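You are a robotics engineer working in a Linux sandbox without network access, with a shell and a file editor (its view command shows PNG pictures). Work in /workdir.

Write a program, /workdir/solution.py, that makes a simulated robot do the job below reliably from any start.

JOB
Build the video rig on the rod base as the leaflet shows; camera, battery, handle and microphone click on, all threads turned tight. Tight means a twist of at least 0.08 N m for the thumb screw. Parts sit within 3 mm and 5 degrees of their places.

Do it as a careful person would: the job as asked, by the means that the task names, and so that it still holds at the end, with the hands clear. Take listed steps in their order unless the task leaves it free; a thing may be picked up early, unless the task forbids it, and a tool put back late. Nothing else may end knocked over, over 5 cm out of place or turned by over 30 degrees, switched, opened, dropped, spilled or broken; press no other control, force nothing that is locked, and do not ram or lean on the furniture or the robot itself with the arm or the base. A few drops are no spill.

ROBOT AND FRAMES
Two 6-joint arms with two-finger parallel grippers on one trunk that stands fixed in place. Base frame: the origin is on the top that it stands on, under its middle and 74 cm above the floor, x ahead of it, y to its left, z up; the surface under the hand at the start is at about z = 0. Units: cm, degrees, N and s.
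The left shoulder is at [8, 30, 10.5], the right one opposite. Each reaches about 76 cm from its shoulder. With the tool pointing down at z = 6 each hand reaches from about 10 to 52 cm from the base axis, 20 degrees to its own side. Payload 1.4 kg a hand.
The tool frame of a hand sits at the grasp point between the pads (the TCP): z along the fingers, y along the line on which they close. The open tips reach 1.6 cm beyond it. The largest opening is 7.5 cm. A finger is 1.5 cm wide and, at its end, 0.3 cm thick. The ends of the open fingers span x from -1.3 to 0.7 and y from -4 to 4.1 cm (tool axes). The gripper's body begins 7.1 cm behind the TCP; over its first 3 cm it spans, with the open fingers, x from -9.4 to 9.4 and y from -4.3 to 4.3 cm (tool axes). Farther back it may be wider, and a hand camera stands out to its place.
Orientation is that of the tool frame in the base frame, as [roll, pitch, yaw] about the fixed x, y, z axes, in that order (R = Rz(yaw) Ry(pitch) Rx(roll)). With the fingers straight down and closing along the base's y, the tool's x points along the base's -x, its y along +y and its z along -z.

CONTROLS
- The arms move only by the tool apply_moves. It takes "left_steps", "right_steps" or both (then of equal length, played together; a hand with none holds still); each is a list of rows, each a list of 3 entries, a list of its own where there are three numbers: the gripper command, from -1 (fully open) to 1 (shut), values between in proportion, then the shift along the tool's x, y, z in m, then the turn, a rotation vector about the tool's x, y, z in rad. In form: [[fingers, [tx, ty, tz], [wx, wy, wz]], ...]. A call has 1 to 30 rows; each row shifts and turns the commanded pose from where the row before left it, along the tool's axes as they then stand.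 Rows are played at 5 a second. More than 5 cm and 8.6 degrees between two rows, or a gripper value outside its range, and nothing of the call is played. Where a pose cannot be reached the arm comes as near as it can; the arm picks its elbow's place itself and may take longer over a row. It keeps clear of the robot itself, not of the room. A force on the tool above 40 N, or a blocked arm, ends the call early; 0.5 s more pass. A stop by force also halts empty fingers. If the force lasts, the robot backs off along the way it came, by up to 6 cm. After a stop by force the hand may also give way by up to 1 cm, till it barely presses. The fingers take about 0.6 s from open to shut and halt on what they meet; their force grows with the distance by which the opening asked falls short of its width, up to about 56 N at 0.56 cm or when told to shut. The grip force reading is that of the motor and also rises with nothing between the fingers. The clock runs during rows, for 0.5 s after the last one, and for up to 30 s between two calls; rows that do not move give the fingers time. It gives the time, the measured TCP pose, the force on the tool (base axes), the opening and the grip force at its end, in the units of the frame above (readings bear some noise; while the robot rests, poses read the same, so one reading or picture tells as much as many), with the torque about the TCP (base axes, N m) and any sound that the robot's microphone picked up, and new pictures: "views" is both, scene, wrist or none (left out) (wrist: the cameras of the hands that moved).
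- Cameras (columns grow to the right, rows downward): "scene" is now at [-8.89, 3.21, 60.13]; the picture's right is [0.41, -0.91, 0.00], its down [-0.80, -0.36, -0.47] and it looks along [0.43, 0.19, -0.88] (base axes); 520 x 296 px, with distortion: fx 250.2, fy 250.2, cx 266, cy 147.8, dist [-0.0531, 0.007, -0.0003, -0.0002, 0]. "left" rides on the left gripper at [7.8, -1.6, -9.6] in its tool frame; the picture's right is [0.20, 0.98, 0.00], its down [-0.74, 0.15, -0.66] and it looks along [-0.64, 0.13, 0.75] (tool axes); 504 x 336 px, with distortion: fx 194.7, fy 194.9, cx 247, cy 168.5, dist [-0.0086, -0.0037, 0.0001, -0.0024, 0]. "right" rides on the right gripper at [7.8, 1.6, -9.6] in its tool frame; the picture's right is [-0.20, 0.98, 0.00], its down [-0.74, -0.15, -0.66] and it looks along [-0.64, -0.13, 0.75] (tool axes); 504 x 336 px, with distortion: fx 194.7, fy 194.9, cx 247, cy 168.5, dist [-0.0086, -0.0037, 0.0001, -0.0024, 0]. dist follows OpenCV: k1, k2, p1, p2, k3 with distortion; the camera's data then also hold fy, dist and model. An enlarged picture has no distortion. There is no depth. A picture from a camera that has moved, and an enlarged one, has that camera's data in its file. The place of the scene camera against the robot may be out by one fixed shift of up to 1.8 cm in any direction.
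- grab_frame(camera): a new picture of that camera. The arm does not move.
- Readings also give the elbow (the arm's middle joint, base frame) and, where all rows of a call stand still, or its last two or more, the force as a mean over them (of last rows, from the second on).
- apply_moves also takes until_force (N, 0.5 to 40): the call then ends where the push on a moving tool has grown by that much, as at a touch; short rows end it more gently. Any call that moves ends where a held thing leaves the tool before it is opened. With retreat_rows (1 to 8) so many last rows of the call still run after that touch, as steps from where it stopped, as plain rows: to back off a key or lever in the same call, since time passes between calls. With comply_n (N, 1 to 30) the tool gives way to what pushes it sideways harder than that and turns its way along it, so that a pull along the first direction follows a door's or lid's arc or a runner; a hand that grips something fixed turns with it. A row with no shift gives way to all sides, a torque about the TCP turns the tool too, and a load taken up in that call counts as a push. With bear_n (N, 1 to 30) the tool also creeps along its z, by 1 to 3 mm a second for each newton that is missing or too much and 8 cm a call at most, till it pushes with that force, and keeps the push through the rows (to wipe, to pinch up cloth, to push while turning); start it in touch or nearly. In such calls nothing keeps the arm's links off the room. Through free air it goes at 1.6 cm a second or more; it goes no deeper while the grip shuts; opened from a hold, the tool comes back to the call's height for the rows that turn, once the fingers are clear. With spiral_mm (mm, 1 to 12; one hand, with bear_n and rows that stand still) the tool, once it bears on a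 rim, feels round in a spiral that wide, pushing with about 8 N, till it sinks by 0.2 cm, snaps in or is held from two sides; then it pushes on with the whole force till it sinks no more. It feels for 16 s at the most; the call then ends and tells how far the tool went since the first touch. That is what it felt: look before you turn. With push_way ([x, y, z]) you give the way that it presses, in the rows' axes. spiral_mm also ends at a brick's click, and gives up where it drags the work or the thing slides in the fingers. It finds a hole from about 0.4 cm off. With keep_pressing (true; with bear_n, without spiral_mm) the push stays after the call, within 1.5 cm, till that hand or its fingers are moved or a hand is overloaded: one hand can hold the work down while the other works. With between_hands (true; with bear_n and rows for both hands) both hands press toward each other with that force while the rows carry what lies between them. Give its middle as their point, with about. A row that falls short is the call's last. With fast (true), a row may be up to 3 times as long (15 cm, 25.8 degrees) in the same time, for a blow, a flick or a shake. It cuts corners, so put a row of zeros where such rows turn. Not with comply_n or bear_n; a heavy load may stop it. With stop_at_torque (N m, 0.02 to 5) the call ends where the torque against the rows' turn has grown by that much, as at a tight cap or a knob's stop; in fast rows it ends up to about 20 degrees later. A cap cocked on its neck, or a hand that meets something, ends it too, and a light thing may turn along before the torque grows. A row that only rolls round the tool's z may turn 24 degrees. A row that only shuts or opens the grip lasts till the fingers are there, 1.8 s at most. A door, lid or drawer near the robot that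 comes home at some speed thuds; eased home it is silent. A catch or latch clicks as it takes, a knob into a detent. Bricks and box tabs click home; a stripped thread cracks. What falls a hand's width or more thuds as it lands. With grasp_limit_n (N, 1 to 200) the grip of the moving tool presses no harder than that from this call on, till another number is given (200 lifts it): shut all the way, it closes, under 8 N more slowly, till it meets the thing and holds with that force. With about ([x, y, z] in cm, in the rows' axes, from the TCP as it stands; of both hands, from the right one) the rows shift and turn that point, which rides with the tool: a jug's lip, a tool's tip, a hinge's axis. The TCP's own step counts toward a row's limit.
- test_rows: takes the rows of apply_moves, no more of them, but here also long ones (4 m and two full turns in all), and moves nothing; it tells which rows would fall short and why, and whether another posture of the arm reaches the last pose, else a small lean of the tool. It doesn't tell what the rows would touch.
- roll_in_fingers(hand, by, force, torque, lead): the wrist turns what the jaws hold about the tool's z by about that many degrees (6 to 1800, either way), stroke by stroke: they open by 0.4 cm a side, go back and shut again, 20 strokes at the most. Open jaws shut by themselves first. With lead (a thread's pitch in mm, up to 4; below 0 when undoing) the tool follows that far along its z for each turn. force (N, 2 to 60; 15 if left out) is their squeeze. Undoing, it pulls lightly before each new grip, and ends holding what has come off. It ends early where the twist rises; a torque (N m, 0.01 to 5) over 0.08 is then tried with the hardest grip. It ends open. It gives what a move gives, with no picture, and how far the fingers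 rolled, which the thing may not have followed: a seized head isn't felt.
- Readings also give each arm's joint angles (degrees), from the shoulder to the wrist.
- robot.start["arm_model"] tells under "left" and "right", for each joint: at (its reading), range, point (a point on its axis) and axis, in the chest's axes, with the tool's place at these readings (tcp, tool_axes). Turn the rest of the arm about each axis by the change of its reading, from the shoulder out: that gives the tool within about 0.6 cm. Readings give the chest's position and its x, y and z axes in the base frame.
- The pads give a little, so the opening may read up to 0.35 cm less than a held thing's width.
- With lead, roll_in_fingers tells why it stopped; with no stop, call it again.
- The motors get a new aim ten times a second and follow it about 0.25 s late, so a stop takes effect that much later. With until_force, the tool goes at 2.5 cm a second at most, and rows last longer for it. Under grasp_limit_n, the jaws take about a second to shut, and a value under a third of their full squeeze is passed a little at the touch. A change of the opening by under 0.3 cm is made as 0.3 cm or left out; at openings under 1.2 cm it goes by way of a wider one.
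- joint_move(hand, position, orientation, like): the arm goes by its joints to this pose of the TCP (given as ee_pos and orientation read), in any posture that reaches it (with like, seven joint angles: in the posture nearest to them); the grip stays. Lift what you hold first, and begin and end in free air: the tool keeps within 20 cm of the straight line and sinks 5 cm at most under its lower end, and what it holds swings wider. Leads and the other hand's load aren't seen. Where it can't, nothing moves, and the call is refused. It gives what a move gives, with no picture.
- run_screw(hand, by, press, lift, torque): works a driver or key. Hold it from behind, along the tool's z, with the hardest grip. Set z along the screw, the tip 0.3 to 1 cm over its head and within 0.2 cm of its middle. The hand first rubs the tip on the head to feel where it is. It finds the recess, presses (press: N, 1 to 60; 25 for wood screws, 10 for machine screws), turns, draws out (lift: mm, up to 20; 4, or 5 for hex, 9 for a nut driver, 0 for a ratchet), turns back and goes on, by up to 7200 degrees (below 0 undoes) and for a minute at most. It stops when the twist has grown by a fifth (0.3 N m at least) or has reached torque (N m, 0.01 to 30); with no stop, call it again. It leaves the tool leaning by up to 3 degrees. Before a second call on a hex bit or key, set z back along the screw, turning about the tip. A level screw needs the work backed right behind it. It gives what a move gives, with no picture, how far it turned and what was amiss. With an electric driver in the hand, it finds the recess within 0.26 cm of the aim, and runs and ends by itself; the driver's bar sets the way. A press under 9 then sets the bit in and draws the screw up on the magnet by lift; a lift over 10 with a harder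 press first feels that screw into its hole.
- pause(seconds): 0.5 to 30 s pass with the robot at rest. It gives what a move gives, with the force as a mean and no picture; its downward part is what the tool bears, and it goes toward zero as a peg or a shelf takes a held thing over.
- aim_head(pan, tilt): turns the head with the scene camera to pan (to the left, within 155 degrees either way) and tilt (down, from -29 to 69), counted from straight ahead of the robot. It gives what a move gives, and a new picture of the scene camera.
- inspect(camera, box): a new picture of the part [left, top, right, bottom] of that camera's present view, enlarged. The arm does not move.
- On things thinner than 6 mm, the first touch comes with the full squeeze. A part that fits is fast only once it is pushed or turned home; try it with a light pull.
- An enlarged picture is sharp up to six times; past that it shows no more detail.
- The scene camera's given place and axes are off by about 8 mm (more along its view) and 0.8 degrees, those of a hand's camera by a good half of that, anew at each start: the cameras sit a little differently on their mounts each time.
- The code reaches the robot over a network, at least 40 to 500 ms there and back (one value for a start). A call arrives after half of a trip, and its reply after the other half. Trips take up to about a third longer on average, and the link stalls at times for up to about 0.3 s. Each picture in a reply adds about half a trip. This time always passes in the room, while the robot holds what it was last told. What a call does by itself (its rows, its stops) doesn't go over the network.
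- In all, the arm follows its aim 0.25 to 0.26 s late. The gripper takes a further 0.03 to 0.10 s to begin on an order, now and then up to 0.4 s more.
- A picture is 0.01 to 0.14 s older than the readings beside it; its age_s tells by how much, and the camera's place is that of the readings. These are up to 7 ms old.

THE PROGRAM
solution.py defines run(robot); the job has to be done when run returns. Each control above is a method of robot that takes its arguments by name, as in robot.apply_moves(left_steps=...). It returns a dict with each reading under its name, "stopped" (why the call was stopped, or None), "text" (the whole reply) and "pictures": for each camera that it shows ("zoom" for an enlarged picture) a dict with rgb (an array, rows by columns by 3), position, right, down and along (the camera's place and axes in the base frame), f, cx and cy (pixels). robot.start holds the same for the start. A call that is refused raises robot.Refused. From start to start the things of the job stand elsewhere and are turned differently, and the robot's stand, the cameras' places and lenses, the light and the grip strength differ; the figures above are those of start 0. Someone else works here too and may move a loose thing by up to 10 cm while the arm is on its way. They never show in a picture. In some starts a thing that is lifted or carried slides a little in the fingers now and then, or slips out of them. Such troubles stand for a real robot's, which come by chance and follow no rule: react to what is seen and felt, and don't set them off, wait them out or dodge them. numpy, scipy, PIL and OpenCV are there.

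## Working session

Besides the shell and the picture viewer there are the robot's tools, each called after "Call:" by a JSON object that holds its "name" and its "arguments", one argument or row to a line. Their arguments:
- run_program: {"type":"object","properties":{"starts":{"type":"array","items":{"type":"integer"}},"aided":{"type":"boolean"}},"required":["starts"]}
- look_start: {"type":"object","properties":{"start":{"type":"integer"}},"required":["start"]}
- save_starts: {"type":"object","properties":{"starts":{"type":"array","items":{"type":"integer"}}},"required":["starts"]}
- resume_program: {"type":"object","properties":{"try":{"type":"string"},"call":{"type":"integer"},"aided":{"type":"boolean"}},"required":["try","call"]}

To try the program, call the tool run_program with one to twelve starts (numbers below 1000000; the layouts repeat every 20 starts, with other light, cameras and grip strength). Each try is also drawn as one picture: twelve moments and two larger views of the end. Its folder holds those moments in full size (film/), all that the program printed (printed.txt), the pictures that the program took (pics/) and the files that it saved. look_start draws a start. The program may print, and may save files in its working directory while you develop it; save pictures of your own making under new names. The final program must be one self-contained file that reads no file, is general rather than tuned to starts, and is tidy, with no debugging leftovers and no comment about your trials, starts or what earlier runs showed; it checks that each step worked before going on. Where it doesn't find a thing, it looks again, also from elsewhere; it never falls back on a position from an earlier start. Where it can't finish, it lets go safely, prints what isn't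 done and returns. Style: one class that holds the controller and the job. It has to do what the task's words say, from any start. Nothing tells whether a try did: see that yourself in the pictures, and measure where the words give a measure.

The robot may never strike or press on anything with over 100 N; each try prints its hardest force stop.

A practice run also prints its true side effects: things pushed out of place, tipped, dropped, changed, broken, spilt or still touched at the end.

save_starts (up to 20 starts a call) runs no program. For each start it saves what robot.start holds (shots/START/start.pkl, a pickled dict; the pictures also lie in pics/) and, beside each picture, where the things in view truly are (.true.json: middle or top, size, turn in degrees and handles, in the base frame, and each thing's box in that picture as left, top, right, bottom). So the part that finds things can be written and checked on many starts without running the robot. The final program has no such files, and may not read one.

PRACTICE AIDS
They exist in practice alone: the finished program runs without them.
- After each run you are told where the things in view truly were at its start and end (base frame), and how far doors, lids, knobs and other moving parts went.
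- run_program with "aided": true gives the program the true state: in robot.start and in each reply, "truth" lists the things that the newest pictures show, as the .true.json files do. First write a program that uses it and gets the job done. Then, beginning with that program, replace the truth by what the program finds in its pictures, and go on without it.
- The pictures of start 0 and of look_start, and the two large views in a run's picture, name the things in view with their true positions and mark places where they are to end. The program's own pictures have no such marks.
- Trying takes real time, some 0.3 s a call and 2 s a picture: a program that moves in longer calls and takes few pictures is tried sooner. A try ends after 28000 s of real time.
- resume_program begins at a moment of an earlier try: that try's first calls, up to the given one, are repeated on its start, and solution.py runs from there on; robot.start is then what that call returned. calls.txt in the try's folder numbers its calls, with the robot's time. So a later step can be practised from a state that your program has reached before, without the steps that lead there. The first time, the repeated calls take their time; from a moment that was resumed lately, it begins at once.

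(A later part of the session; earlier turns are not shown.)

```bash
cd /workdir; sed -n 316,340p src/a_geo.py; cat src/d_belief.py
```

```text
        profile = profile + cv2.remap(view.image, at.astype(np.float32), None, cv2.INTER_LINEAR,
                                      borderMode=cv2.BORDER_REPLICATE) / 5
    change = profile[:, 2:] - profile[:, :-2]
    slope = np.linalg.norm(change, axis=2)
    contrast = np.linalg.norm(change / (profile[:, 2:] + profile[:, :-2] + 50), axis=2)[:, 1:-1]
    before, here, after = slope[:, :-2], slope[:, 1:-1], slope[:, 2:]
    peak = (here > before) & (here >= after)
    place = steps[2:-2] + np.where(peak, 0.5 * (after - before) / np.maximum(2 * here - before - after, 1e-6), 0)
    return place, peak * np.clip((contrast - 0.025) / 0.15, 0, 1)


def pixel_rates(view, pose, pieces):
    """How far each piece moves along its normal for a twist of the model in its own frame."""
    points = carry(pose, pieces.at)
    slant = np.sum(pieces.normal * points[:, :2], 1) / points[:, 2]
    rate = (np.c_[pieces.normal, -slant] * (view.f / points[:, 2:])) @ pose[:3, :3]
    return np.c_[rate, np.cross(pieces.at, rate)]


def coarse_search(view, pieces, pose, cov, rng):
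    """The twist, drawn from the prior, that best lays the pieces on the picture's edges."""
    pieces = select(pieces, np.linspace(0, len(pieces.at) - 1, min(120, len(pieces.at))).astype(int))
    maps = edge_maps(view)
    kind = np.round(np.arctan2(pieces.normal[:, 1], pieces.normal[:, 0]) * 8 / np.pi).astype(int) % 8
    values, vectors = np.linalg.eigh(cov)


# ---------------------------------------------------------------- the controller

class RigBuilder:
    """Keeps one joint estimate of the arms, cameras and parts, and builds the rig with it."""

    def __init__(self, robot):
        self.robot = robot
        self.rng = np.random.default_rng(0)
        self.kinds = kinds_of_parts()
        self.bench, self.stand, self.keep_out = bench_shape(), stand_shape(), keep_out_shape()
        self.furniture = shape([part for part in self.bench.solids if part.colour != "board"], 5)
        self.building_room = shape([box(both(7), (-12, 27), (0, 20), "white")], 5)
        self.slots, self.parents, self.values, self.cov = {}, {}, {}, np.zeros((0, 0))
        self.parts, self.placed, self.mishaps, self.board, self.motors = {}, {}, {}, {}, {}
        self.lenses = dict(robot.start["pictures"])
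        self.lag = {hand: np.zeros(6) for hand in HANDS}
        self.grip = {hand: -1.0 for hand in HANDS}
        self.entered, self.fastened, self.doing = {}, set(), (None, None)
        self.margin, self.headroom = 4.0, 0.0
        self.note(robot.start)
        self.add("stand", "bench", np.eye(4), spread([2, 2, 0.3], [0.8, 0.8, 2]))
        for hand in HANDS:
            mount = inverse(self.tool_reading(hand)) @ make_view(self.lenses[hand]).given
            self.add(hand + " arm", "stand", np.zeros(6), np.radians(1.6) ** 2 * np.eye(6))
            self.add(hand, hand + " arm", np.eye(4), GIVE)
            self.add(hand + " camera", hand, mount, spread([0.3, 0.3, 0.7], 0.5))

    # ------------------------------------------------------------ the estimate

    def add(self, name, parent, value, cov):
        """Enter a pose on its parent, or an arm's joint offsets, in the estimate."""
        if name not in self.slots:
            self.slots[name] = slice(len(self.cov), len(self.cov) + 6)
            self.cov = np.pad(self.cov, (0, 6))
        slot = self.slots[name]
        self.cov[slot] = self.cov[:, slot] = 0
        self.cov[slot, slot] = cov
        self.parents[name], self.values[name] = parent, value

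    def locate(self, name):
        """A pose in the world, and the rates at which the estimate's errors twist it."""
        if name == "bench":
            return np.eye(4), np.zeros((6, len(self.cov)))
        pose, rates = self.locate(self.parents[name])
        step, own = self.values[name], np.eye(6)
        if step.ndim == 1:
            hand = name.split()[0]
            points, axes, step = skeleton(hand, self.joints(hand))
            own = np.vstack([(np.cross(axes, step[:3, 3] - points) @ step[:3, :3]).T, (axes @ step[:3, :3]).T])
        rates = adjoint(inverse(step)) @ rates
        rates[:, self.slots[name]] += own
        return pose @ step, rates

    def pose(self, name):
        return self.locate(name)[0]

    def relation(self, name, base):
        """One pose as seen from another, with its rates."""
        (pose, rates), (origin, origin_rates) = self.locate(name), self.locate(base)
        seen = inverse(origin) @ pose
        return seen, rates - adjoint(inverse(seen)) @ origin_rates

    def attach(self, name, parent):
        """From now on the part rides on another parent."""
        change = np.eye(len(self.cov))
        self.values[name], change[self.slots[name]] = self.relation(name, parent)
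        self.cov = change @ self.cov @ change.T
        self.parents[name] = parent

    def doubt(self, name, shift, degrees):
        """Allow for a part having moved by about so much."""
        slot = self.slots[name]
        self.cov[slot, slot] += looseness(self.parts[name], self.pose(name), shift, degrees)

    def absorb(self, rates, info, pull):
        """Take in a measurement of a twist, given in information form."""
        cross = self.cov @ rates.T
        gain = cross @ np.linalg.inv(np.eye(6) + info @ rates @ cross)
        change = gain @ pull
        self.cov -= gain @ info @ cross.T
        self.cov = (self.cov + self.cov.T) / 2
        for name, slot in self.slots.items():
            value = self.values[name]
            self.values[name] = value + change[slot] if value.ndim == 1 else value @ from_twist(change[slot])

    def ground(self, name):
        """Take in that a loose part neither floats nor sinks into what it lies on."""
        solids = self.model(name).solids
        points = np.vstack([part.points for part in solids])
        rounding = np.concatenate([np.full(len(part.points), part.rounding) for part in solids])
        for highest in (0.4, -0.02, -0.02, -0.02):
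            pose, rates = self.locate(name)
            at = carry(pose, points)
            room = at[:, 2] - rounding - floor_height(at, -0.4)
            if room.min() > highest or room.min() < -0.6 or gaps(self.furniture, at, rounding, 0.3).min() < min(room.min(), 0.3):
                break
            rise = np.r_[pose[2, :3], np.cross(points[room.argmin()], pose[2, :3])]
            self.absorb(rates, np.outer(rise, rise) / 0.03 ** 2, -rise * room.min() / 0.03 ** 2)

    def note(self, reply):
        """Take in the readings of a reply."""
        self.reply = reply
        if "snap" in str(reply.get("heard")):
            self.fastened.add(self.doing[0])
        for hand in HANDS:
            angles = np.radians(reply[hand + "_joint angles"])[[0, 1, 3, 4, 5, 6]] - [0, 0, 0, 0, np.pi / 2, 0]
            angles[[0, 4, 5]] *= -SIDE[hand]
            motors = (angles + solve_arm(hand, self.tool_reading(hand))) / 2
            if hand in self.slots:
                kept, slot = np.exp(-np.linalg.norm(motors - self.motors[hand]) / 0.5), self.slots[hand]
                self.values[hand] = from_twist(kept * to_twist(self.values[hand]))
                self.cov[slot] *= kept
                self.cov[:, slot] *= kept
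                self.cov[slot, slot] += (1 - kept ** 2) * GIVE
            self.motors[hand] = motors
        return reply

    def tool_reading(self, hand):
        axes = Rotation.from_euler("xyz", self.reply[hand + "_orientation"], degrees=True).as_matrix()
        return frame(self.reply[hand + "_ee_pos"], axes)

    def opening(self, hand):
        return self.reply[hand + "_grip_width"]

    def joints(self, hand):
        """The true angles of an arm's joints."""
        play = BACKLASH * np.clip(2 * self.lag[hand] / FRICTION_LAG, -1, 1)
        return self.motors[hand] + self.values[hand + " arm"] + sag(hand, self.motors[hand]) - play

    def joints_for(self, hand, tools, lean=0.0):
        """Joint angles for poses of the tool, which may lean outward by some degrees to reach them."""
        tools = inverse(self.values["stand"]) @ tools @ inverse(self.values[hand])
        joints, used = solve_arm(hand, tools), 0
        for _ in range(5 * (lean > 0)):
            used = np.clip(used + 0.3 * (joints[..., 3] - UPPER[3] + 0.02), 0, np.radians(lean))
            plane = turn(2, joints[..., 0])
            axes = plane @ turn(1, -used) @ np.swapaxes(plane, -1, -2) @ tools[..., :3, :3]
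            joints = solve_arm(hand, frame(tools[..., :3, 3], axes))
        return joints

    def model(self, name):
        if name in HANDS:
            return fingers_shape(self.opening(name))
        return self.bench if name == "bench" else self.parts[name].model

    def held(self, hand):
        return next((name for name in self.parts if self.parents[name] == hand), None)

    def loose(self):
        return [name for name in self.parts if self.parents[name] not in HANDS and name not in self.entered]

    # ------------------------------------------------------------ seeing

    def take(self, camera, points=None, zoom=6.0):
        """A picture of a camera, enlarged around points of the world if there are any."""
        if points is None:
            picture = self.robot.grab_frame(camera=camera)["pictures"][camera]
        else:
            lens = self.lenses[camera]
            size = np.array(np.shape(lens["rgb"])[1::-1])
            seen = carry(inverse(self.pose(camera + " camera")), points)
            rays = (seen[:, :2] / np.maximum(seen[:, 2:], 1)).clip(-1.5, 1.5)
            square = np.sum(rays ** 2, 1, keepdims=True)
            bent = rays * (1 + lens["dist"][0] * square + lens["dist"][1] * square ** 2)
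            pixels = (lens["f"] * bent + [lens["cx"], lens["cy"]]).clip(0, size)
            half = size / 2 * np.clip(np.max(1.15 * np.ptp(pixels, axis=0) / size), 1 / zoom, 0.98)
            middle = np.clip((pixels.min(0) + pixels.max(0)) / 2, half + 1, size - half - 1)
            edges = [int(round(edge)) for edge in np.r_[middle - half, middle + half]]
            picture = self.robot.inspect(camera=camera, box=edges)["pictures"]["zoom"]
        view = make_view(picture)
        view.camera, view.board = camera, self.board.get(camera)
        return view

    def balls(self, hand):
        """The balls of an arm and its hand in the world, as they stand now."""
        arm, arm_radii, _ = arm_balls(hand, self.joints(hand))
        middles, radii = hand_balls(hand, self.opening(hand))
        return np.vstack([carry(self.values["stand"], arm), carry(self.pose(hand), middles)]), np.r_[arm_radii, radii]

    def screen(self, camera, name):
        """A test for which points, in a camera's frame, lie behind the arms or behind other things."""
        eye = self.pose(camera + " camera")
        middles, radii = (np.concatenate(column) for column in zip(*map(self.balls, HANDS)))
        middles = carry(inverse(eye), middles)
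        reach = np.linalg.norm(middles, axis=1)
        radii = radii + 0.05 + 0.004 * reach
        ahead = (reach > 6) & (name not in HANDS)
        middles, radii, reach = middles[ahead], radii[ahead], reach[ahead]
        others = [(self.model(other), inverse(self.pose(other)) @ eye) for other in ["bench", *self.parts] if other != name]

        def blocked(points):
            rays, distance = unit(points), np.linalg.norm(points, axis=1)
            along = rays @ middles.T
            inside = radii ** 2 - reach ** 2 + along ** 2
            out = np.any((inside > 0) & (along > 0) & (along - np.sqrt(inside.clip(0)) < distance[:, None]), 1)
            for model, into in others:
                out |= hidden(model, into[:3, 3], carry(into, points - 0.25 * rays), None, 0.05)
            return out
        return blocked

    def match(self, view, name, least=0.6, tries=1, looser=0.0):
        """The best fit of a known thing to a picture, if it shows well enough."""
        seen, rates = self.relation(name, view.camera + " camera")
        model, blocked = self.model(name), self.screen(view.camera, name)
        cov = rates @ self.cov @ rates.T + about_middle(model, seen, 0.05, 0.3) + looser
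        fits = [track(view, model, seen, cov, self.rng, blocked) for _ in range(tries)]
        fit = max((fit for fit in fits if fit), key=lambda fit: fit.support - fit.surprise, default=None)
        if fit is None or fit.count < 20 or fit.share < least or fit.surprise > 30:
            return None
        if name in self.parts and colour_match(view, model, fit.pose, blocked) < self.parts[name].faintest * least:
            return None
        return fit

    def observe(self, view, name, least=0.6, tries=1, slips=()):
        """Take in where a picture shows a known thing, which may have slipped by some cm and degrees."""
        fit, looser = self.match(view, name, least, tries), 0.0
        for shift, degrees in slips:
            more = looseness(self.parts[name], self.pose(name), shift, degrees)
            other = self.match(view, name, 0.78, tries, more)
            if other and (fit is None or other.support > fit.support + 15 + 0.05 * abs(fit.support)):
                fit, looser = other, more
        if fit is not None:
            if slips:
                self.cov[self.slots[name], self.slots[name]] += looser
            seen, rates = self.relation(name, view.camera + " camera")
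            soften = np.linalg.inv(np.eye(6) + fit.info @ about_middle(self.model(name), seen, 0.02, 0.1))
            self.absorb(rates, soften @ fit.info, soften @ (fit.info @ fit.twist + fit.pull))
        return fit

    def shows(self, camera, name):
        """The share of a part's near side that a camera can see."""
        seen, model = self.relation(name, camera + " camera")[0], self.model(name)
        points = carry(seen, facing(model, inverse(seen)[:3, 3]).at)
        view = SimpleNamespace(f=self.lenses[camera]["f"], size=np.array(np.shape(self.lenses[camera]["rgb"])[1::-1]))
        view.centre = view.size / 2
        return float(np.mean(in_picture(view, project(view, points)) & ~self.screen(camera, name)(points)))

    def outline_of(self, name, grow=0.0):
        points = carry(self.pose(name), self.model(name).points)
        return np.vstack([points + grow * way for way in (X, -X, Y, -Y)])

    def learn_board(self, view):
        """Take the board's colour in this camera as the reference for all other colours."""
        points = carry(inverse(self.pose(view.camera + " camera")), corners(np.arange(-9, 20), np.arange(-34, 48), 0.85))
        points = points[in_picture(view, project(view, points))]
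        column, row = project(view, points[~self.screen(view.camera, None)(points)]).astype(int).T
        view.board = self.board[view.camera] = np.median(view.image[row, column], 0)

    # ------------------------------------------------------------ finding things

    def aim_head(self, pan, tilt):
        before = self.lenses["scene"]
        self.lenses["scene"] = self.note(self.robot.aim_head(pan=pan, tilt=tilt))["pictures"]["scene"]
        view = make_view(self.lenses["scene"])
        error = inverse(make_view(before).given) @ self.values["scene camera"] if "scene camera" in self.slots else np.eye(4)
        self.add("scene camera", "stand", view.given @ error, spread(1.3, 0.9))
        view.camera = "scene"
        return view

    def tiles(self):
        """Two enlarged scene pictures that cover the work area."""
        return [self.take("scene", corners((-12, 22), both(19, y), 2), 2.0) for y in (-15, 29)]

    def find_bench(self):
        spots = corners(np.arange(14, 48, 0.6), np.arange(-48, 48, 0.6), 0)
        for pan, tilt in ((0, 55), (-20, 52), (20, 52)):
            view = self.aim_head(pan, tilt)
            pixels = project(view, carry(inverse(view.given), spots))
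            column, row = pixels[in_picture(view, pixels)].astype(int).T
            colours = view.image[row, column]
            warmth = np.log((colours[:, 1] + 20) / (colours[:, 2] + 20))
            view.board = np.median(colours[warmth > np.percentile(warmth, 60)], 0)
            fits = [track(view, self.bench, inverse(view.given) @ pose, spread(1.3, [1, 1, 2]), self.rng)
                    for _, pose in 2 * guesses(view, view.given, self.bench, 0, [-Z], spots[:, :2], lambda at: 0 * at[:, 0], 2)]
            fit = max((fit for fit in fits if fit), key=lambda fit: fit.support, default=None)
            if fit is None or fit.share < 0.45:
                continue
            found = view.given @ fit.pose
            self.values["stand"] = inverse(frame(found[:3, 3] * [1, 1, 0], turn(2, np.arctan2(found[1, 0], found[0, 0]))))
            self.values["scene camera"] = inverse(fit.pose @ self.values["stand"])
            views = self.tiles()
            if all([self.observe(tile, "bench", 0.45, 2) for tile in views]):
                self.learn_board(view)
                return
        raise RuntimeError("the rod base was not found")

    def mask_known(self, view):
        """Rule out the colours of what has been found already, where it lies in the picture."""
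        view.colours = None
        maps, back = colour_maps(view), inverse(self.pose(view.camera + " camera"))
        for hand in HANDS:
            middles, radii = self.balls(hand)
            for middle, radius in zip(carry(back, middles), radii):
                if middle[2] > 6:
                    for colour in LOOK_ALIKES[1]:
                        cv2.circle(maps[COLOURS.index(colour)], tuple(project(view, middle).astype(int).tolist()),
                                   int(view.f * radius / middle[2]), 0.1, -1)
        for model, pose in [(self.stand, self.values["stand"])] + self.obstacles()[2:]:
            seen = back @ pose
            for part in model.solids:
                points = carry(seen, part.points + part.rounding * np.sign(part.points - part.middle))
                if points[:, 2].min() > 2:
                    rim = cv2.convexHull(np.round(project(view, points)).astype(np.int32))
                    for colour in next(group for group in LOOK_ALIKES if part.colour in group):
                        cv2.fillConvexPoly(maps[COLOURS.index(colour)], rim, 0.1)

    def clashes(self, kind, pose):
        """Whether a part at this pose would lie inside something else."""
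        points = carry(pose, kind.hull)
        return any(np.mean(gaps(model, carry(inverse(at), points), np.zeros(len(points)), 0.1) < -0.3) > 0.25
                   for model, at in self.obstacles() if model is not self.keep_out or kind is not self.kinds["screw"])

    def identify(self, view, name, near, reach):
        """Look for a part within reach of a point of the world, and enter it if it is clearly there."""
        kind, eye = self.kinds[PARTS[name]], self.pose(view.camera + " camera")
        self.mask_known(view)
        steps = np.arange(-reach, reach + 0.1, 0.3)
        poses = [pose for _, pose in guesses(view, eye, kind.model, kind.key, kind.rests + kind.falls,
                                             corners(steps, steps, 0)[:, :2] + near[:2], surface_height, 10)
                 if not self.clashes(kind, pose)]
        poses = [(pose, RESTING, 1.0) for pose in poses]
        poses += [(seat, SEATED, 1.2) for seat in SEATS.get(PARTS[name], []) if np.linalg.norm(seat[:2, 3] - near[:2]) < reach + 2]
        blocked, best = self.screen(view.camera, name), (0, None, None)
        for pose, play, bonus in poses:
            fit = track(view, kind.model, inverse(eye) @ pose, looseness(kind, pose, *play), self.rng, blocked)
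            if fit is not None and fit.count > 25 and fit.share > 0.74:
                colour = colour_match(view, kind.model, fit.pose, blocked)
                if colour > kind.faintest and bonus * fit.support * colour ** 2 > best[0]:
                    best = bonus * fit.support * colour ** 2, eye @ fit.pose, play
        if best[1] is None:
            return False
        self.add(name, "bench", best[1], looseness(kind, best[1], *best[2]))
        self.parts[name] = kind
        self.observe(view, name)
        if best[2] is RESTING:
            self.ground(name)
        return True

    def search(self, views, names):
        """Look for parts all over some pictures, and check each likely place in an enlarged one."""
        spots = corners(np.arange(-26, 28, 0.4), np.arange(-48, 60, 0.4), 0)[:, :2]
        for name in names:
            kind, likely = self.kinds[PARTS[name]], []
            for view in views:
                view.board = self.board[view.camera]
                self.mask_known(view)
                eye, blocked = self.pose(view.camera + " camera"), self.screen(view.camera, name)
                likely += [(score, pose, view.camera) for score, pose in
                           guesses(view, eye, kind.model, kind.key, kind.rests + kind.falls, spots, surface_height, 6)
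                           if not self.clashes(kind, pose)]
                likely += [(0.9 * colour_match(view, kind.model, inverse(eye) @ seat, blocked) ** 2, seat, view.camera)
                           for seat in SEATS.get(PARTS[name], [])]
            tried = []
            for score, pose, camera in sorted(likely, key=lambda entry: -entry[0]):
                near = carry(pose, kind.model.solids[kind.key].middle[None])[0]
                if score < 0.1 or len(tried) == 5 or any(np.linalg.norm(near - other) < 2 for other in tried):
                    continue
                tried.append(near)
                zoom = self.take(camera, carry(pose, 1.3 * (kind.model.points - kind.model.middle) + kind.model.middle),
                                 6.0 if camera == "scene" else 3.0)
                if self.identify(zoom, name, near, min(3.0, 0.6 * kind.model.radius + 0.3)):
                    break

    def missing(self):
        return [name for name in PARTS if name not in self.parts]

    def forget(self, name):
        del self.parts[name]
        self.entered.pop(name, None)
```

```bash
cd /workdir; cat src/e_move.py src/f_plan.py
```

```text
    # ------------------------------------------------------------ moving

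    def obstacles(self, skip=()):
        fixed = [(self.stand, self.values["stand"]), (self.keep_out, np.eye(4)), (self.furniture, np.eye(4))]
        return fixed + [(kind.model, self.pose(name)) for name, kind in self.parts.items() if name not in skip]

    def room(self, hand, joints, opening, skip=(), load=None, cap=1.0, other_arm=True):
        """The least room around an arm, its hand and the points of its load, for each posture."""
        arm, arm_radii, tools = arm_balls(hand, joints)
        arm, tools = carry(self.values["stand"], arm), self.values["stand"] @ tools @ self.values[hand]
        middles, radii = hand_balls(hand, opening)
        points, radii = carry(tools, middles), radii + 0.12 * np.minimum(radii, 3)
        if load is not None:
            points, radii = np.concatenate([points, carry(tools, load)], 1), np.r_[radii, np.zeros(len(load))]
        coarse = (radii > 1) | (np.arange(len(radii)) % 8 == 0)
        between = np.linalg.norm(points[:, coarse, None] - arm[:, None, :10], axis=3)
        least = (between - radii[coarse, None] - arm_radii[:10]).min((1, 2))
        points = np.concatenate([points, arm[:, 3:]], 1)
        radii = np.broadcast_to(np.r_[radii, arm_radii[3:] + 0.3], points.shape[:2])
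        room = np.minimum(points[..., 2] - radii - floor_height(points) - self.headroom, cap)
        if other_arm:
            others, other_radii = self.balls(HANDS[hand == "left"])
            near = cdist(points.reshape(-1, 3), others[other_radii > 3]).min(1).reshape(room.shape) < 20
            room[near] = np.minimum(room[near], (cdist(points[near], others) - other_radii).min(1) - radii[near])
        for model, pose in self.obstacles([*skip, self.held(hand)] if other_arm else skip):
            near = np.sum((points - carry(pose, model.middle[None])[0]) ** 2, 2) < (model.radius + radii + cap) ** 2
            room[near] = np.minimum(room[near], gaps(model, carry(inverse(pose), points[near]), radii[near], cap))
        return np.minimum(room.min(1), least)

    def load(self, hand):
        name = self.held(hand)
        return None if name is None else carry(self.values[name], self.parts[name].hull)

    def route(self, hand, goal):
        """Postures that lead to a goal clear of everything."""
        ends, load = np.array([self.joints(hand), goal]), self.load(hand)
        end_tools = skeleton(hand, ends)[2]

        def room(joints):
            return self.room(hand, joints, self.opening(hand), (), load, self.margin + 0.1)
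        allowed = np.minimum(0.7 * room(ends), room(ends) - 0.05)

        def free(joints):
            distance, angle = apart(skeleton(hand, joints)[2][:, None], end_tools)
            return room(joints) >= np.minimum((allowed + 0.12 * (distance + angle / 8)).min(1), self.margin)
        blend, height = self.rng.uniform(-0.15, 1.15, (250, 1)).clip(0, 1), self.rng.uniform(0, 1.2, (250, 1))
        nodes = ends[0] + blend * (ends[1] - ends[0])
        nodes = nodes + height * (raised(nodes) - nodes) + 0.2 * self.rng.standard_normal(nodes.shape)
        lifted = [solve_arm(hand, shifted(end_tools @ frame(-back * Z), up * Z))
                  for back, up in ((0, 3), (3, 0), (6, 0), (0, 7), (4, 4), (0, 12))]
        nodes = np.vstack([*lifted, raised(ends), nodes]).clip(LOWER, UPPER)
        wrist = skeleton(hand, nodes)[0][:, 4] - [6, 30 * SIDE[hand], 0]
        nodes = np.vstack([ends, nodes[free(nodes) & (wrist[:, 0] * np.cos(nodes[:, 0]) + wrist[:, 1] * np.sin(nodes[:, 0]) > 8)]])
        costs = np.linalg.norm((nodes[:, None] - nodes) * [1, 1, 0.8, 0.5, 0.5, 0.3], axis=2) + 0.1
        checked = set()
        for _ in range(400):
            before = dijkstra(costs, indices=1, return_predecessors=True)[1]
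            path = [0]
            while before[path[-1]] >= 0:
                path.append(before[path[-1]])
            if path[-1] != 1:
                break
            for a, b in set(zip(path, path[1:])) - checked:
                if not free(np.linspace(nodes[a], nodes[b], int(40 * costs[a, b]))).all():
                    costs[a, b] = costs[b, a] = 0
                    break
                checked.add((a, b))
            else:
                return nodes[path]
        raise RuntimeError(f"no clear way for the {hand} arm")

    def rows(self, hand, path, lags):
        """Rows that aim the motors by some lags beyond true postures, and the motors' last aim."""
        motors = path - self.values[hand + " arm"]
        aims = motors - sag(hand, motors) + lags + BACKLASH * np.clip(2 * lags / FRICTION_LAG, -1, 1)
        tools = skeleton(hand, np.vstack([self.motors[hand] + self.lag[hand], aims]))[2]
        steps = to_twist(inverse(tools[:-1]) @ tools[1:])
        return [[self.grip[hand], (step[:3] / 100).tolist(), step[3:].tolist()] for step in steps], aims[-1]

    def play(self, hand, rows, aim, **options):
        """Play rows and keep track of how far the motors trail their aim; tells whether a twist ended them."""
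        stopped = self.note(self.robot.apply_moves(**{hand + "_steps": rows}, **options))["stopped"]
        self.lag[hand] = np.zeros(6) if stopped else aim - self.motors[hand]
        if stopped and "torque grew" not in stopped:
            raise RuntimeError(f"the {hand} arm was stopped: {stopped}")
        return bool(stopped)

    def drive(self, hand, path):
        """Go through postures in free air, where each joint that runs trails by its friction."""
        for piece in np.array_split(path, -(-len(path) // 30)):
            before, anchor, lags = self.motors[hand], self.joints(hand), [self.lag[hand].clip(-FRICTION_LAG, FRICTION_LAG)]
            for joints in piece:
                moving = np.abs(joints - anchor) > np.radians(0.03)
                lags.append(np.where(moving, np.sign(joints - anchor) * FRICTION_LAG, lags[-1]))
                anchor = np.where(moving, joints, anchor)
            self.play(hand, *self.rows(hand, piece, np.array(lags[1:])))
            ran = np.abs(self.motors[hand] - before) > np.radians(0.15)
            self.lag[hand] = np.where(ran, lags[-1], self.lag[hand].clip(-1.5 * FRICTION_LAG, 1.5 * FRICTION_LAG))

    def shake(self, hand, path, strength=2.5, fading=9):
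        """Go through postures with a tremble that frees the joints of friction and fades at the end."""
        points, axes, tool = skeleton(hand, path[-1])
        signs = np.array(list(itertools.product((1, -1), repeat=6))) * FRICTION_LAG
        pattern = signs[np.linalg.norm(signs @ np.cross(axes, tool[:3, 3] + 2 * tool[:3, 2] - points), axis=1)[:32].argmin()]
        path = np.vstack([path] + fading * [path[-1]])
        left = np.arange(len(path))[::-1]
        lags = strength * np.outer(np.minimum(left / fading, 1) * (-1) ** left, pattern)
        for piece in np.array_split(np.arange(len(path)), -(-len(path) // 30)):
            self.play(hand, *self.rows(hand, path[piece], lags[piece]))

    def glide(self, hand, postures):
        """Go through postures by the joints, easing in and out of each leg."""
        path = []
        for a, b in zip(postures, postures[1:]):
            tools = skeleton(hand, np.linspace(a, b, 21))[2]
            distance, angle = apart(tools[:-1], tools[1:])
            shares = np.linspace(0, 1, int(20 * 1.5 * max(distance.max() / 4, angle.max() / 7)) + 3)[1:, None]
            path += list(a + (3 * shares ** 2 - 2 * shares ** 3) * (b - a))
        self.drive(hand, np.array(path))

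    def travel(self, hand, joints):
        """Go to a posture through free air, with the other arm out of the way."""
        if self.held(HANDS[hand == "left"]) is None:
            self.park(HANDS[hand == "left"])
        self.glide(hand, self.route(hand, joints))

    def park(self, hand):
        if np.abs(self.joints(hand) - parked(hand)).max() > 0.2:
            self.glide(hand, self.route(hand, parked(hand)))

    def line(self, hand, tool, step, lean=0.0):
        """Postures along the straight way to a pose of the tool."""
        now = self.pose(hand)
        distance, angle = apart(now, tool)
        shares = np.sin(np.linspace(0, np.pi / 2, int(1.5 * max(distance, angle / 4) / step) + 3)[1:, None])
        path = self.joints_for(hand, now @ from_twist(shares * to_twist(inverse(now) @ tool)), lean)
        if leeway(path).min() < -4:
            raise RuntimeError(f"out of the {hand} arm's reach")
        return path

    def slide(self, hand, tool, step=0.8, lean=0.0):
        self.drive(hand, self.line(hand, tool, step, lean))

    def within_reach(self, hand, tool, lean):
        return self.values["stand"] @ skeleton(hand, self.joints_for(hand, tool, lean))[2] @ self.values[hand]

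    def settle(self, hand, tool, tolerance, points=np.zeros((1, 3)), loose=np.zeros(3)):
        """Shake the arm in free air till these points of the tool are in place, less exactly along one way."""
        if max(np.divide(apart(self.pose(hand), tool), (1.5, 3))) > 1:
            self.slide(hand, tool)
        for _ in range(3):
            self.shake(hand, self.joints_for(hand, tool[None]))
            self.lag[hand] = np.zeros(6)
            errors = carry(self.pose(hand), points) - carry(tool, points)
            if np.linalg.norm(errors - 0.7 * np.outer(errors @ loose, loose), axis=1).max() < tolerance:
                break

    def set_fingers(self, hand, opening, **options):
        self.grip[hand] = float(np.clip(1 - 2 * opening / WIDEST, -1, 1))
        self.play(hand, [[self.grip[hand], [0, 0, 0], [0, 0, 0]]], self.motors[hand] + self.lag[hand], **options)

    def peer(self, hand, point, reach, toward=None, avoid=()):
        """Bring a hand's camera to look at a point from about this far, and give the posture."""
        yaw, lean, side = np.radians(corners(np.arange(-180, 180, 15), np.arange(-45, 61, 15), (-25, 0, 25))).T
        tools = frame(axes=turn(2, yaw) @ turn(1, np.pi - lean) @ turn(0, side))
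        mount = self.values[hand + " camera"]
        gaze = unit(mount[:3, 2] - 0.3 * mount[:3, 1])
        tools[:, :3, 3] = point - tools[:, :3, :3] @ (mount[:3, 3] + reach * gaze)
        joints = self.joints_for(hand, tools)
        tools, joints = tools[leeway(joints) > 3], joints[leeway(joints) > 3]
        costs = 4 * np.linalg.norm(tools[:, :3, :3] @ gaze - (-Z if toward is None else unit(toward)), axis=1)
        costs += 0.3 * np.linalg.norm(joints - self.joints(hand), axis=1)
        for other in avoid:
            costs += 6 * np.exp(-np.linalg.norm(joints - other, axis=1))
        costs[self.room(hand, joints, self.opening(hand), (), self.load(hand), 5.0) < self.margin + 0.5] = np.inf
        if not np.isfinite(costs).any():
            return None
        self.travel(hand, joints[costs.argmin()])
        return joints[costs.argmin()]

    def calibrate(self, hand):
        """Learn the arm's errors from looks at the rod base in different postures."""
        used, seen = [], 0
        for point, reach in (((2, 6, 3), 32), ((0, 0, 3), 27), ((6, 8, 2), 26), ((0, -3, 3), 25), ((0, 5, 3), 24),
                             ((3, 3, 3), 30), ((5, 0, 3), 28), ((0, 0, 3), 34)):
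            joints = self.peer(hand, np.array(point) + 3 * SIDE[hand] * Y, reach, None, used)
            if joints is None:
                continue
            used.append(joints)
            view = self.take(hand)
            if self.observe(view, "bench", 0.55, 1 if seen else 4):
                seen += 1
                self.observe(view, hand, 0.6, 2)
                self.learn_board(view)
                if seen == 5:
                    return
        if seen < 2:
            raise RuntimeError(f"the {hand} hand's camera did not find the rod base")

    # ------------------------------------------------------------ planning

    def price(self, kind, place, grasps):
        """What each hand, spin and grasp costs at a place, going by the arms' reach and the room over the table."""
        tools = place.pose @ kind.spins[:, None] @ grasps.poses
        place.reach, place.room = np.full((2, 2) + tools.shape[:2], np.inf)
        place.checked = False
        for side, hand in enumerate(HANDS):
            spins, which = np.nonzero(tools[..., 2, 2] < place.steepness)
            left = np.full(len(spins), np.inf)
            for back, way, lean in ((0, 0, place.lean), (APPROACH, 0, 2 * place.lean), (0, 1, 2 * place.lean)):
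                at = shifted(tools[spins, which] @ frame(-back * Z), way * place.way)
                left = np.minimum(left, leeway(self.joints_for(hand, at, lean)))
                spins, which, left = spins[left > 0], which[left > 0], left[left > 0]
            short = -leeway(self.joints_for(hand, tools[spins, which])).clip(max=0)
            middles, radii = hand_balls(hand, kind.opening(grasps.widths[which]))
            points = carry(tools[spins, which], middles)
            place.room[side, spins, which] = np.min(points[..., 2] - radii - floor_height(points), 1, initial=0.5)
            place.reach[side, spins, which] = 3 / (left + 3) + 0.5 * (1 + tools[spins, which, 2, 2]) + 0.15 * short + place.cost

    def check_room(self, name, place, grasps, skip):
        """Measure how close the arm comes to all other things at a place."""
        place.checked = True
        for side, hand in enumerate(HANDS):
            spins, which = np.nonzero(np.isfinite(place_costs(place)[side]))
            for first in range(0, len(spins), 60):
                some = spins[first:first + 60], which[first:first + 60]
                tools, widths = place.pose @ self.parts[name].spins[some[0]] @ grasps.poses[some[1]], grasps.widths[some[1]]
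                poses = [tools @ frame(-back * APPROACH * Z) for back in (0, 0.4, 1)]
                poses += [shifted(tools, share * place.way) for share in (0.5, 1)]
                openings = np.concatenate(3 * [self.parts[name].opening(widths)] + 2 * [widths])
                room = self.room(hand, self.joints_for(hand, np.vstack(poses), 2 * place.lean), openings, [name, *skip], None, 0.5, False)
                place.room[side][some] = room.reshape(5, -1).min(0)

    def crowding(self, kind, pose, obstacles, cap):
        """The room between a part at a pose and each obstacle, up to a cap."""
        points = carry(pose, kind.hull)
        return np.array([gaps(model, carry(inverse(at), points), np.zeros(len(points)), cap).min()
                         if np.linalg.norm(carry(at, model.middle[None]) - points[0]) < model.radius + 2 * kind.model.radius + cap
                         else cap for model, at in obstacles])

    def free_places(self, name, final=False):
        """Places on the board and the table, away from the rig, where a part could be set down."""
        kind, obstacles = self.parts[name], self.obstacles([name]) + [(self.building_room, np.eye(4))]
        spots = corners(np.arange(-17, 19, 1.5), np.arange(-33, 47, 1.5), 0)
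        radius = min(kind.model.radius, 4.5)
        spots = spots[floor_height(spots, 0.6 * radius + 1) == floor_height(spots, -0.6 * radius - 1)]
        room = np.min([gaps(model, carry(inverse(pose), spots + 1.5 * Z), np.zeros(len(spots)), 12) for model, pose in obstacles], 0)
        if final:
            room[np.linalg.norm(spots - self.pose(name)[:3, 3], axis=1) < 8] = 0
        places = []
        while room.max() > radius + 1 and len(places) < 300:
            spot = spots[room.argmax()]
            room[np.linalg.norm(spots - spot, axis=1) < 8] = 0
            for down, yaw in itertools.product(kind.rests, np.radians(np.arange(0, 360, 30))):
                axes = turn(2, yaw) @ Rotation.align_vectors([-Z], [down])[0].as_matrix()
                position = (spot - axes @ kind.model.middle) * [1, 1, 0] + (floor_height(spot) - lowest(kind.model, axes)) * Z
                points = carry(frame(position, axes), kind.hull)
                low = points[points[:, 2] < floor_height(spot) + 1.1]
                level = all((floor_height(low, rim) == floor_height(spot)).all() for rim in (0.7, -0.7))
                if level and self.crowding(kind, frame(position, axes), obstacles, 1.5).min() >= 1.5:
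                    places.append(make_place(frame(position, axes), final=final, cost=kind.unsteady * (down @ Z < -0.9)))
        return places

    def seats(self, name):
        """The part's holders that are free."""
        return [make_place(seat, Z, SEAT_DEPTHS[PARTS[name]]) for seat in SEATS.get(PARTS[name], [])
                if self.crowding(self.parts[name], seat, self.obstacles([name])[3:], 0.5).min(initial=1) >= 0.5]

    def plan(self, name, goals, skip=()):
        """The cheapest moves that bring a part to one of its goals, with a new grasp on the way where needed."""
        kind, holder = self.parts[name], self.parents[name]
        grasps = SimpleNamespace(poses=kind.grasps, widths=kind.widths, costs=kind.costs + self.mishaps.get(name, 0), pairs={})
        if holder in HANDS:
            grasps.poses = np.vstack([kind.grasps, inverse(self.values[name])[None]])
            grasps.widths, grasps.costs = np.r_[kind.widths, self.opening(holder)], np.r_[grasps.costs, 9]
        start = make_place(self.pose(name), Z, 2.0, lean=8)
        self.price(kind, start, grasps)
        if holder in HANDS:
            start.reach[:], start.room[:], start.checked = np.inf, 0.5, True
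            start.reach[HANDS.index(holder), 0, -1] = -9
        places, best = [start], None
        for more in (lambda: goals + self.seats(name), lambda: self.free_places(name)):
            for place in more():
                self.price(kind, place, grasps)
                places.append(place)
            best = self.cheapest(name, places, grasps, skip)
            if best and best[-1].total < REGRASP * (min(len(best), 2) + 2) or np.isinf(place_costs(start)).all():
                break
        return best

    def cheapest(self, name, places, grasps, skip):
        """The best chain of moves from the first place to a final one; room is checked only where it leads.

        The graph's nodes are the places and then the holds: each grasp in the left hand, then in the right.
        """
        spins, count, size = self.parts[name].spins, len(places), len(grasps.poses)
        final = np.flatnonzero([place.final for place in places])
        costs = np.array([place_costs(place).min(1).ravel() for place in places])
        taking = np.tile(grasps.costs, 2) + REGRASP
        while len(final):
            at, hold = np.nonzero(np.isfinite(costs))
            back = at > 0
            graph = csr_matrix((np.r_[costs[at, hold] + taking[hold], costs[at, hold][back]],
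                                (np.r_[at, count + hold[back]], np.r_[count + hold, at[back]])), (count + 2 * size,) * 2)
            so_far, before = dijkstra(graph, indices=0, return_predecessors=True)
            to_go, after, _ = dijkstra(graph.T, indices=final, return_predecessors=True, min_only=True)
            passing = self.best_handover(name, grasps, so_far[count:], (to_go[count:] + taking), to_go[0])
            if passing is None and np.isinf(to_go[0]):
                break
            chain = [0] if passing is None else [count + passing.giving, count + passing.taking]
            while before[chain[0]] >= 0:
                chain.insert(0, before[chain[0]])
            while after[chain[-1]] >= 0:
                chain.append(after[chain[-1]])
            unchecked = [node for node in chain if node < count and not places[node].checked]
            for node in unchecked:
                self.check_room(name, places[node], grasps, skip)
                costs[node] = place_costs(places[node]).min(1).ravel()
            if unchecked:
                continue
            moves = []
            for origin, hold, end in zip(chain, chain[1:], chain[2:]):
                if hold >= count:
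                    side, which = divmod(hold - count, size)
                    spin = [spins[place_costs(places[node])[side, :, which].argmin()] if node < count else passing.spin
                            for node in (origin, end)]
                    moves.append(SimpleNamespace(hand=HANDS[side], which=which, grasp=spin[0] @ grasps.poses[which],
                                                 width=grasps.widths[which], to=places[end] if end < count else None,
                                                 turn=spin[1] @ inverse(spin[0]), total=passing.total if passing else to_go[0]))
            return moves
        return None

    def best_handover(self, name, grasps, so_far, to_go, bound):
        """The cheapest way to pass a part from hand to hand, if it beats a bound."""
        spins, size = self.parts[name].spins, len(grasps.poses)
        spins = spins[::max(1, len(spins) // 8)]
        offers = []
        for side in (0, 1):
            gives, takes = (first * size + np.argsort(costs[first * size:][:size])[:120]
                            for first, costs in ((side, so_far), (1 - side, to_go)))
            give, take, spin = (grid.ravel() for grid in np.meshgrid(gives, takes, np.arange(len(spins))))
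            facing_each_other = np.einsum("ni,nij,nj->n", grasps.poses[give % size, :3, 2], spins[spin, :3, :3],
                                          grasps.poses[take % size, :3, 2])
            least = so_far[give] + to_go[take] + HANDOVER + 1.5 * (facing_each_other + 0.5).clip(0)
            offers.append(np.c_[least, give, take, spin][(facing_each_other < 0.5) & (least < bound)])
        offers, best = np.vstack(offers), None
        for least, *key in offers[np.argsort(offers[:, 0])[:6000]]:
            if least > bound - 0.3:
                break
            give, take, spin = key = tuple(map(int, key))
            giver, a, b = HANDS[give // size], grasps.poses[give % size], spins[spin] @ grasps.poses[take % size]
            if key not in grasps.pairs:
                grasps.pairs[key] = [room_between(giver, a, b, self.parts[name].opening(grasps.widths[[give % size, take % size]])), None]
            room = grasps.pairs[key][0]
            total = least + 0.5 / min(room, 0.8) - 0.625 if room > 0.15 else np.inf
            if total < bound and grasps.pairs[key][1] is None:
                grasps.pairs[key][1] = self.meeting(name, giver, a, b) is not None
            if total < bound and grasps.pairs[key][1]:
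                bound, best = total, SimpleNamespace(giving=give, taking=take, spin=spins[spin], total=total)
        return best

    def meeting(self, name, giver, giving, taking):
        """The giver's posture in which the other hand best comes at a part, given both grasps."""
        kind, hands = self.parts[name], (giver, HANDS[giver == "left"])
        rng = np.random.default_rng(0)
        axes = Rotation.random(8000, rng).as_matrix()
        middles = carry(self.values["stand"], rng.uniform((17, -18, 12), (45, 18, 32), (len(axes), 3)))
        poses = frame(middles - axes @ kind.model.middle, axes)
        left = np.full(len(poses), np.inf)
        for hand, grasp, back in [(hand, grasp, back) for back in (0, APPROACH) for hand, grasp in zip(hands, (giving, taking))]:
            left = np.minimum(left, leeway(self.joints_for(hand, poses @ grasp @ frame(-back * Z))))
            poses, left = poses[left > 3], left[left > 3]
        costs = 20 / (left + 5) + 0.04 * carry(poses, kind.model.middle[None])[:, 0, 2]
        for pose in poses[np.argsort(costs)[:25]]:
            joints = [self.joints_for(hand, pose @ grasp @ frame(-np.outer((0, APPROACH), Z))) for hand, grasp in zip(hands, (giving, taking))]
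            (first, first_radii, _), (second, second_radii, _) = map(arm_balls, hands, joints)
            between = np.linalg.norm(first[0][:, None] - second[0], axis=2) - first_radii[:, None] - second_radii
            if between.min() > 2 and all(self.room(hand, at, WIDEST, [name], carry(inverse(grasp), kind.hull), 2.0, False).min() >= 2
                                         for hand, at, grasp in zip(hands, joints, (giving, taking))):
                return joints[0][0]
        return None

    def in_the_way(self, name, goal):
        """The loose parts that a part would run into on its way to a goal."""
        others = [other for other in self.loose() if other != name]
        room = [self.crowding(self.parts[name], shifted(goal.pose, share * goal.way),
                              [(self.model(other), self.pose(other)) for other in others], 1.0) for share in (0, 0.5, 1.1)]
        return [other for other, least in zip(others, np.min(room, 0)) if least < 0.6]

    def neighbours(self, name, goal):
        """The loose parts that are near a part or its goal, the nearest first."""
        others = [other for other in self.loose() if other != name]
        room = np.min([self.crowding(self.parts[name], pose, [(self.model(other), self.pose(other)) for other in others], 10)
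                       for pose in (self.pose(name), goal.pose, shifted(goal.pose, goal.way))], 0)
        return [others[index] for index in np.argsort(room) if room[index] < 10]
```

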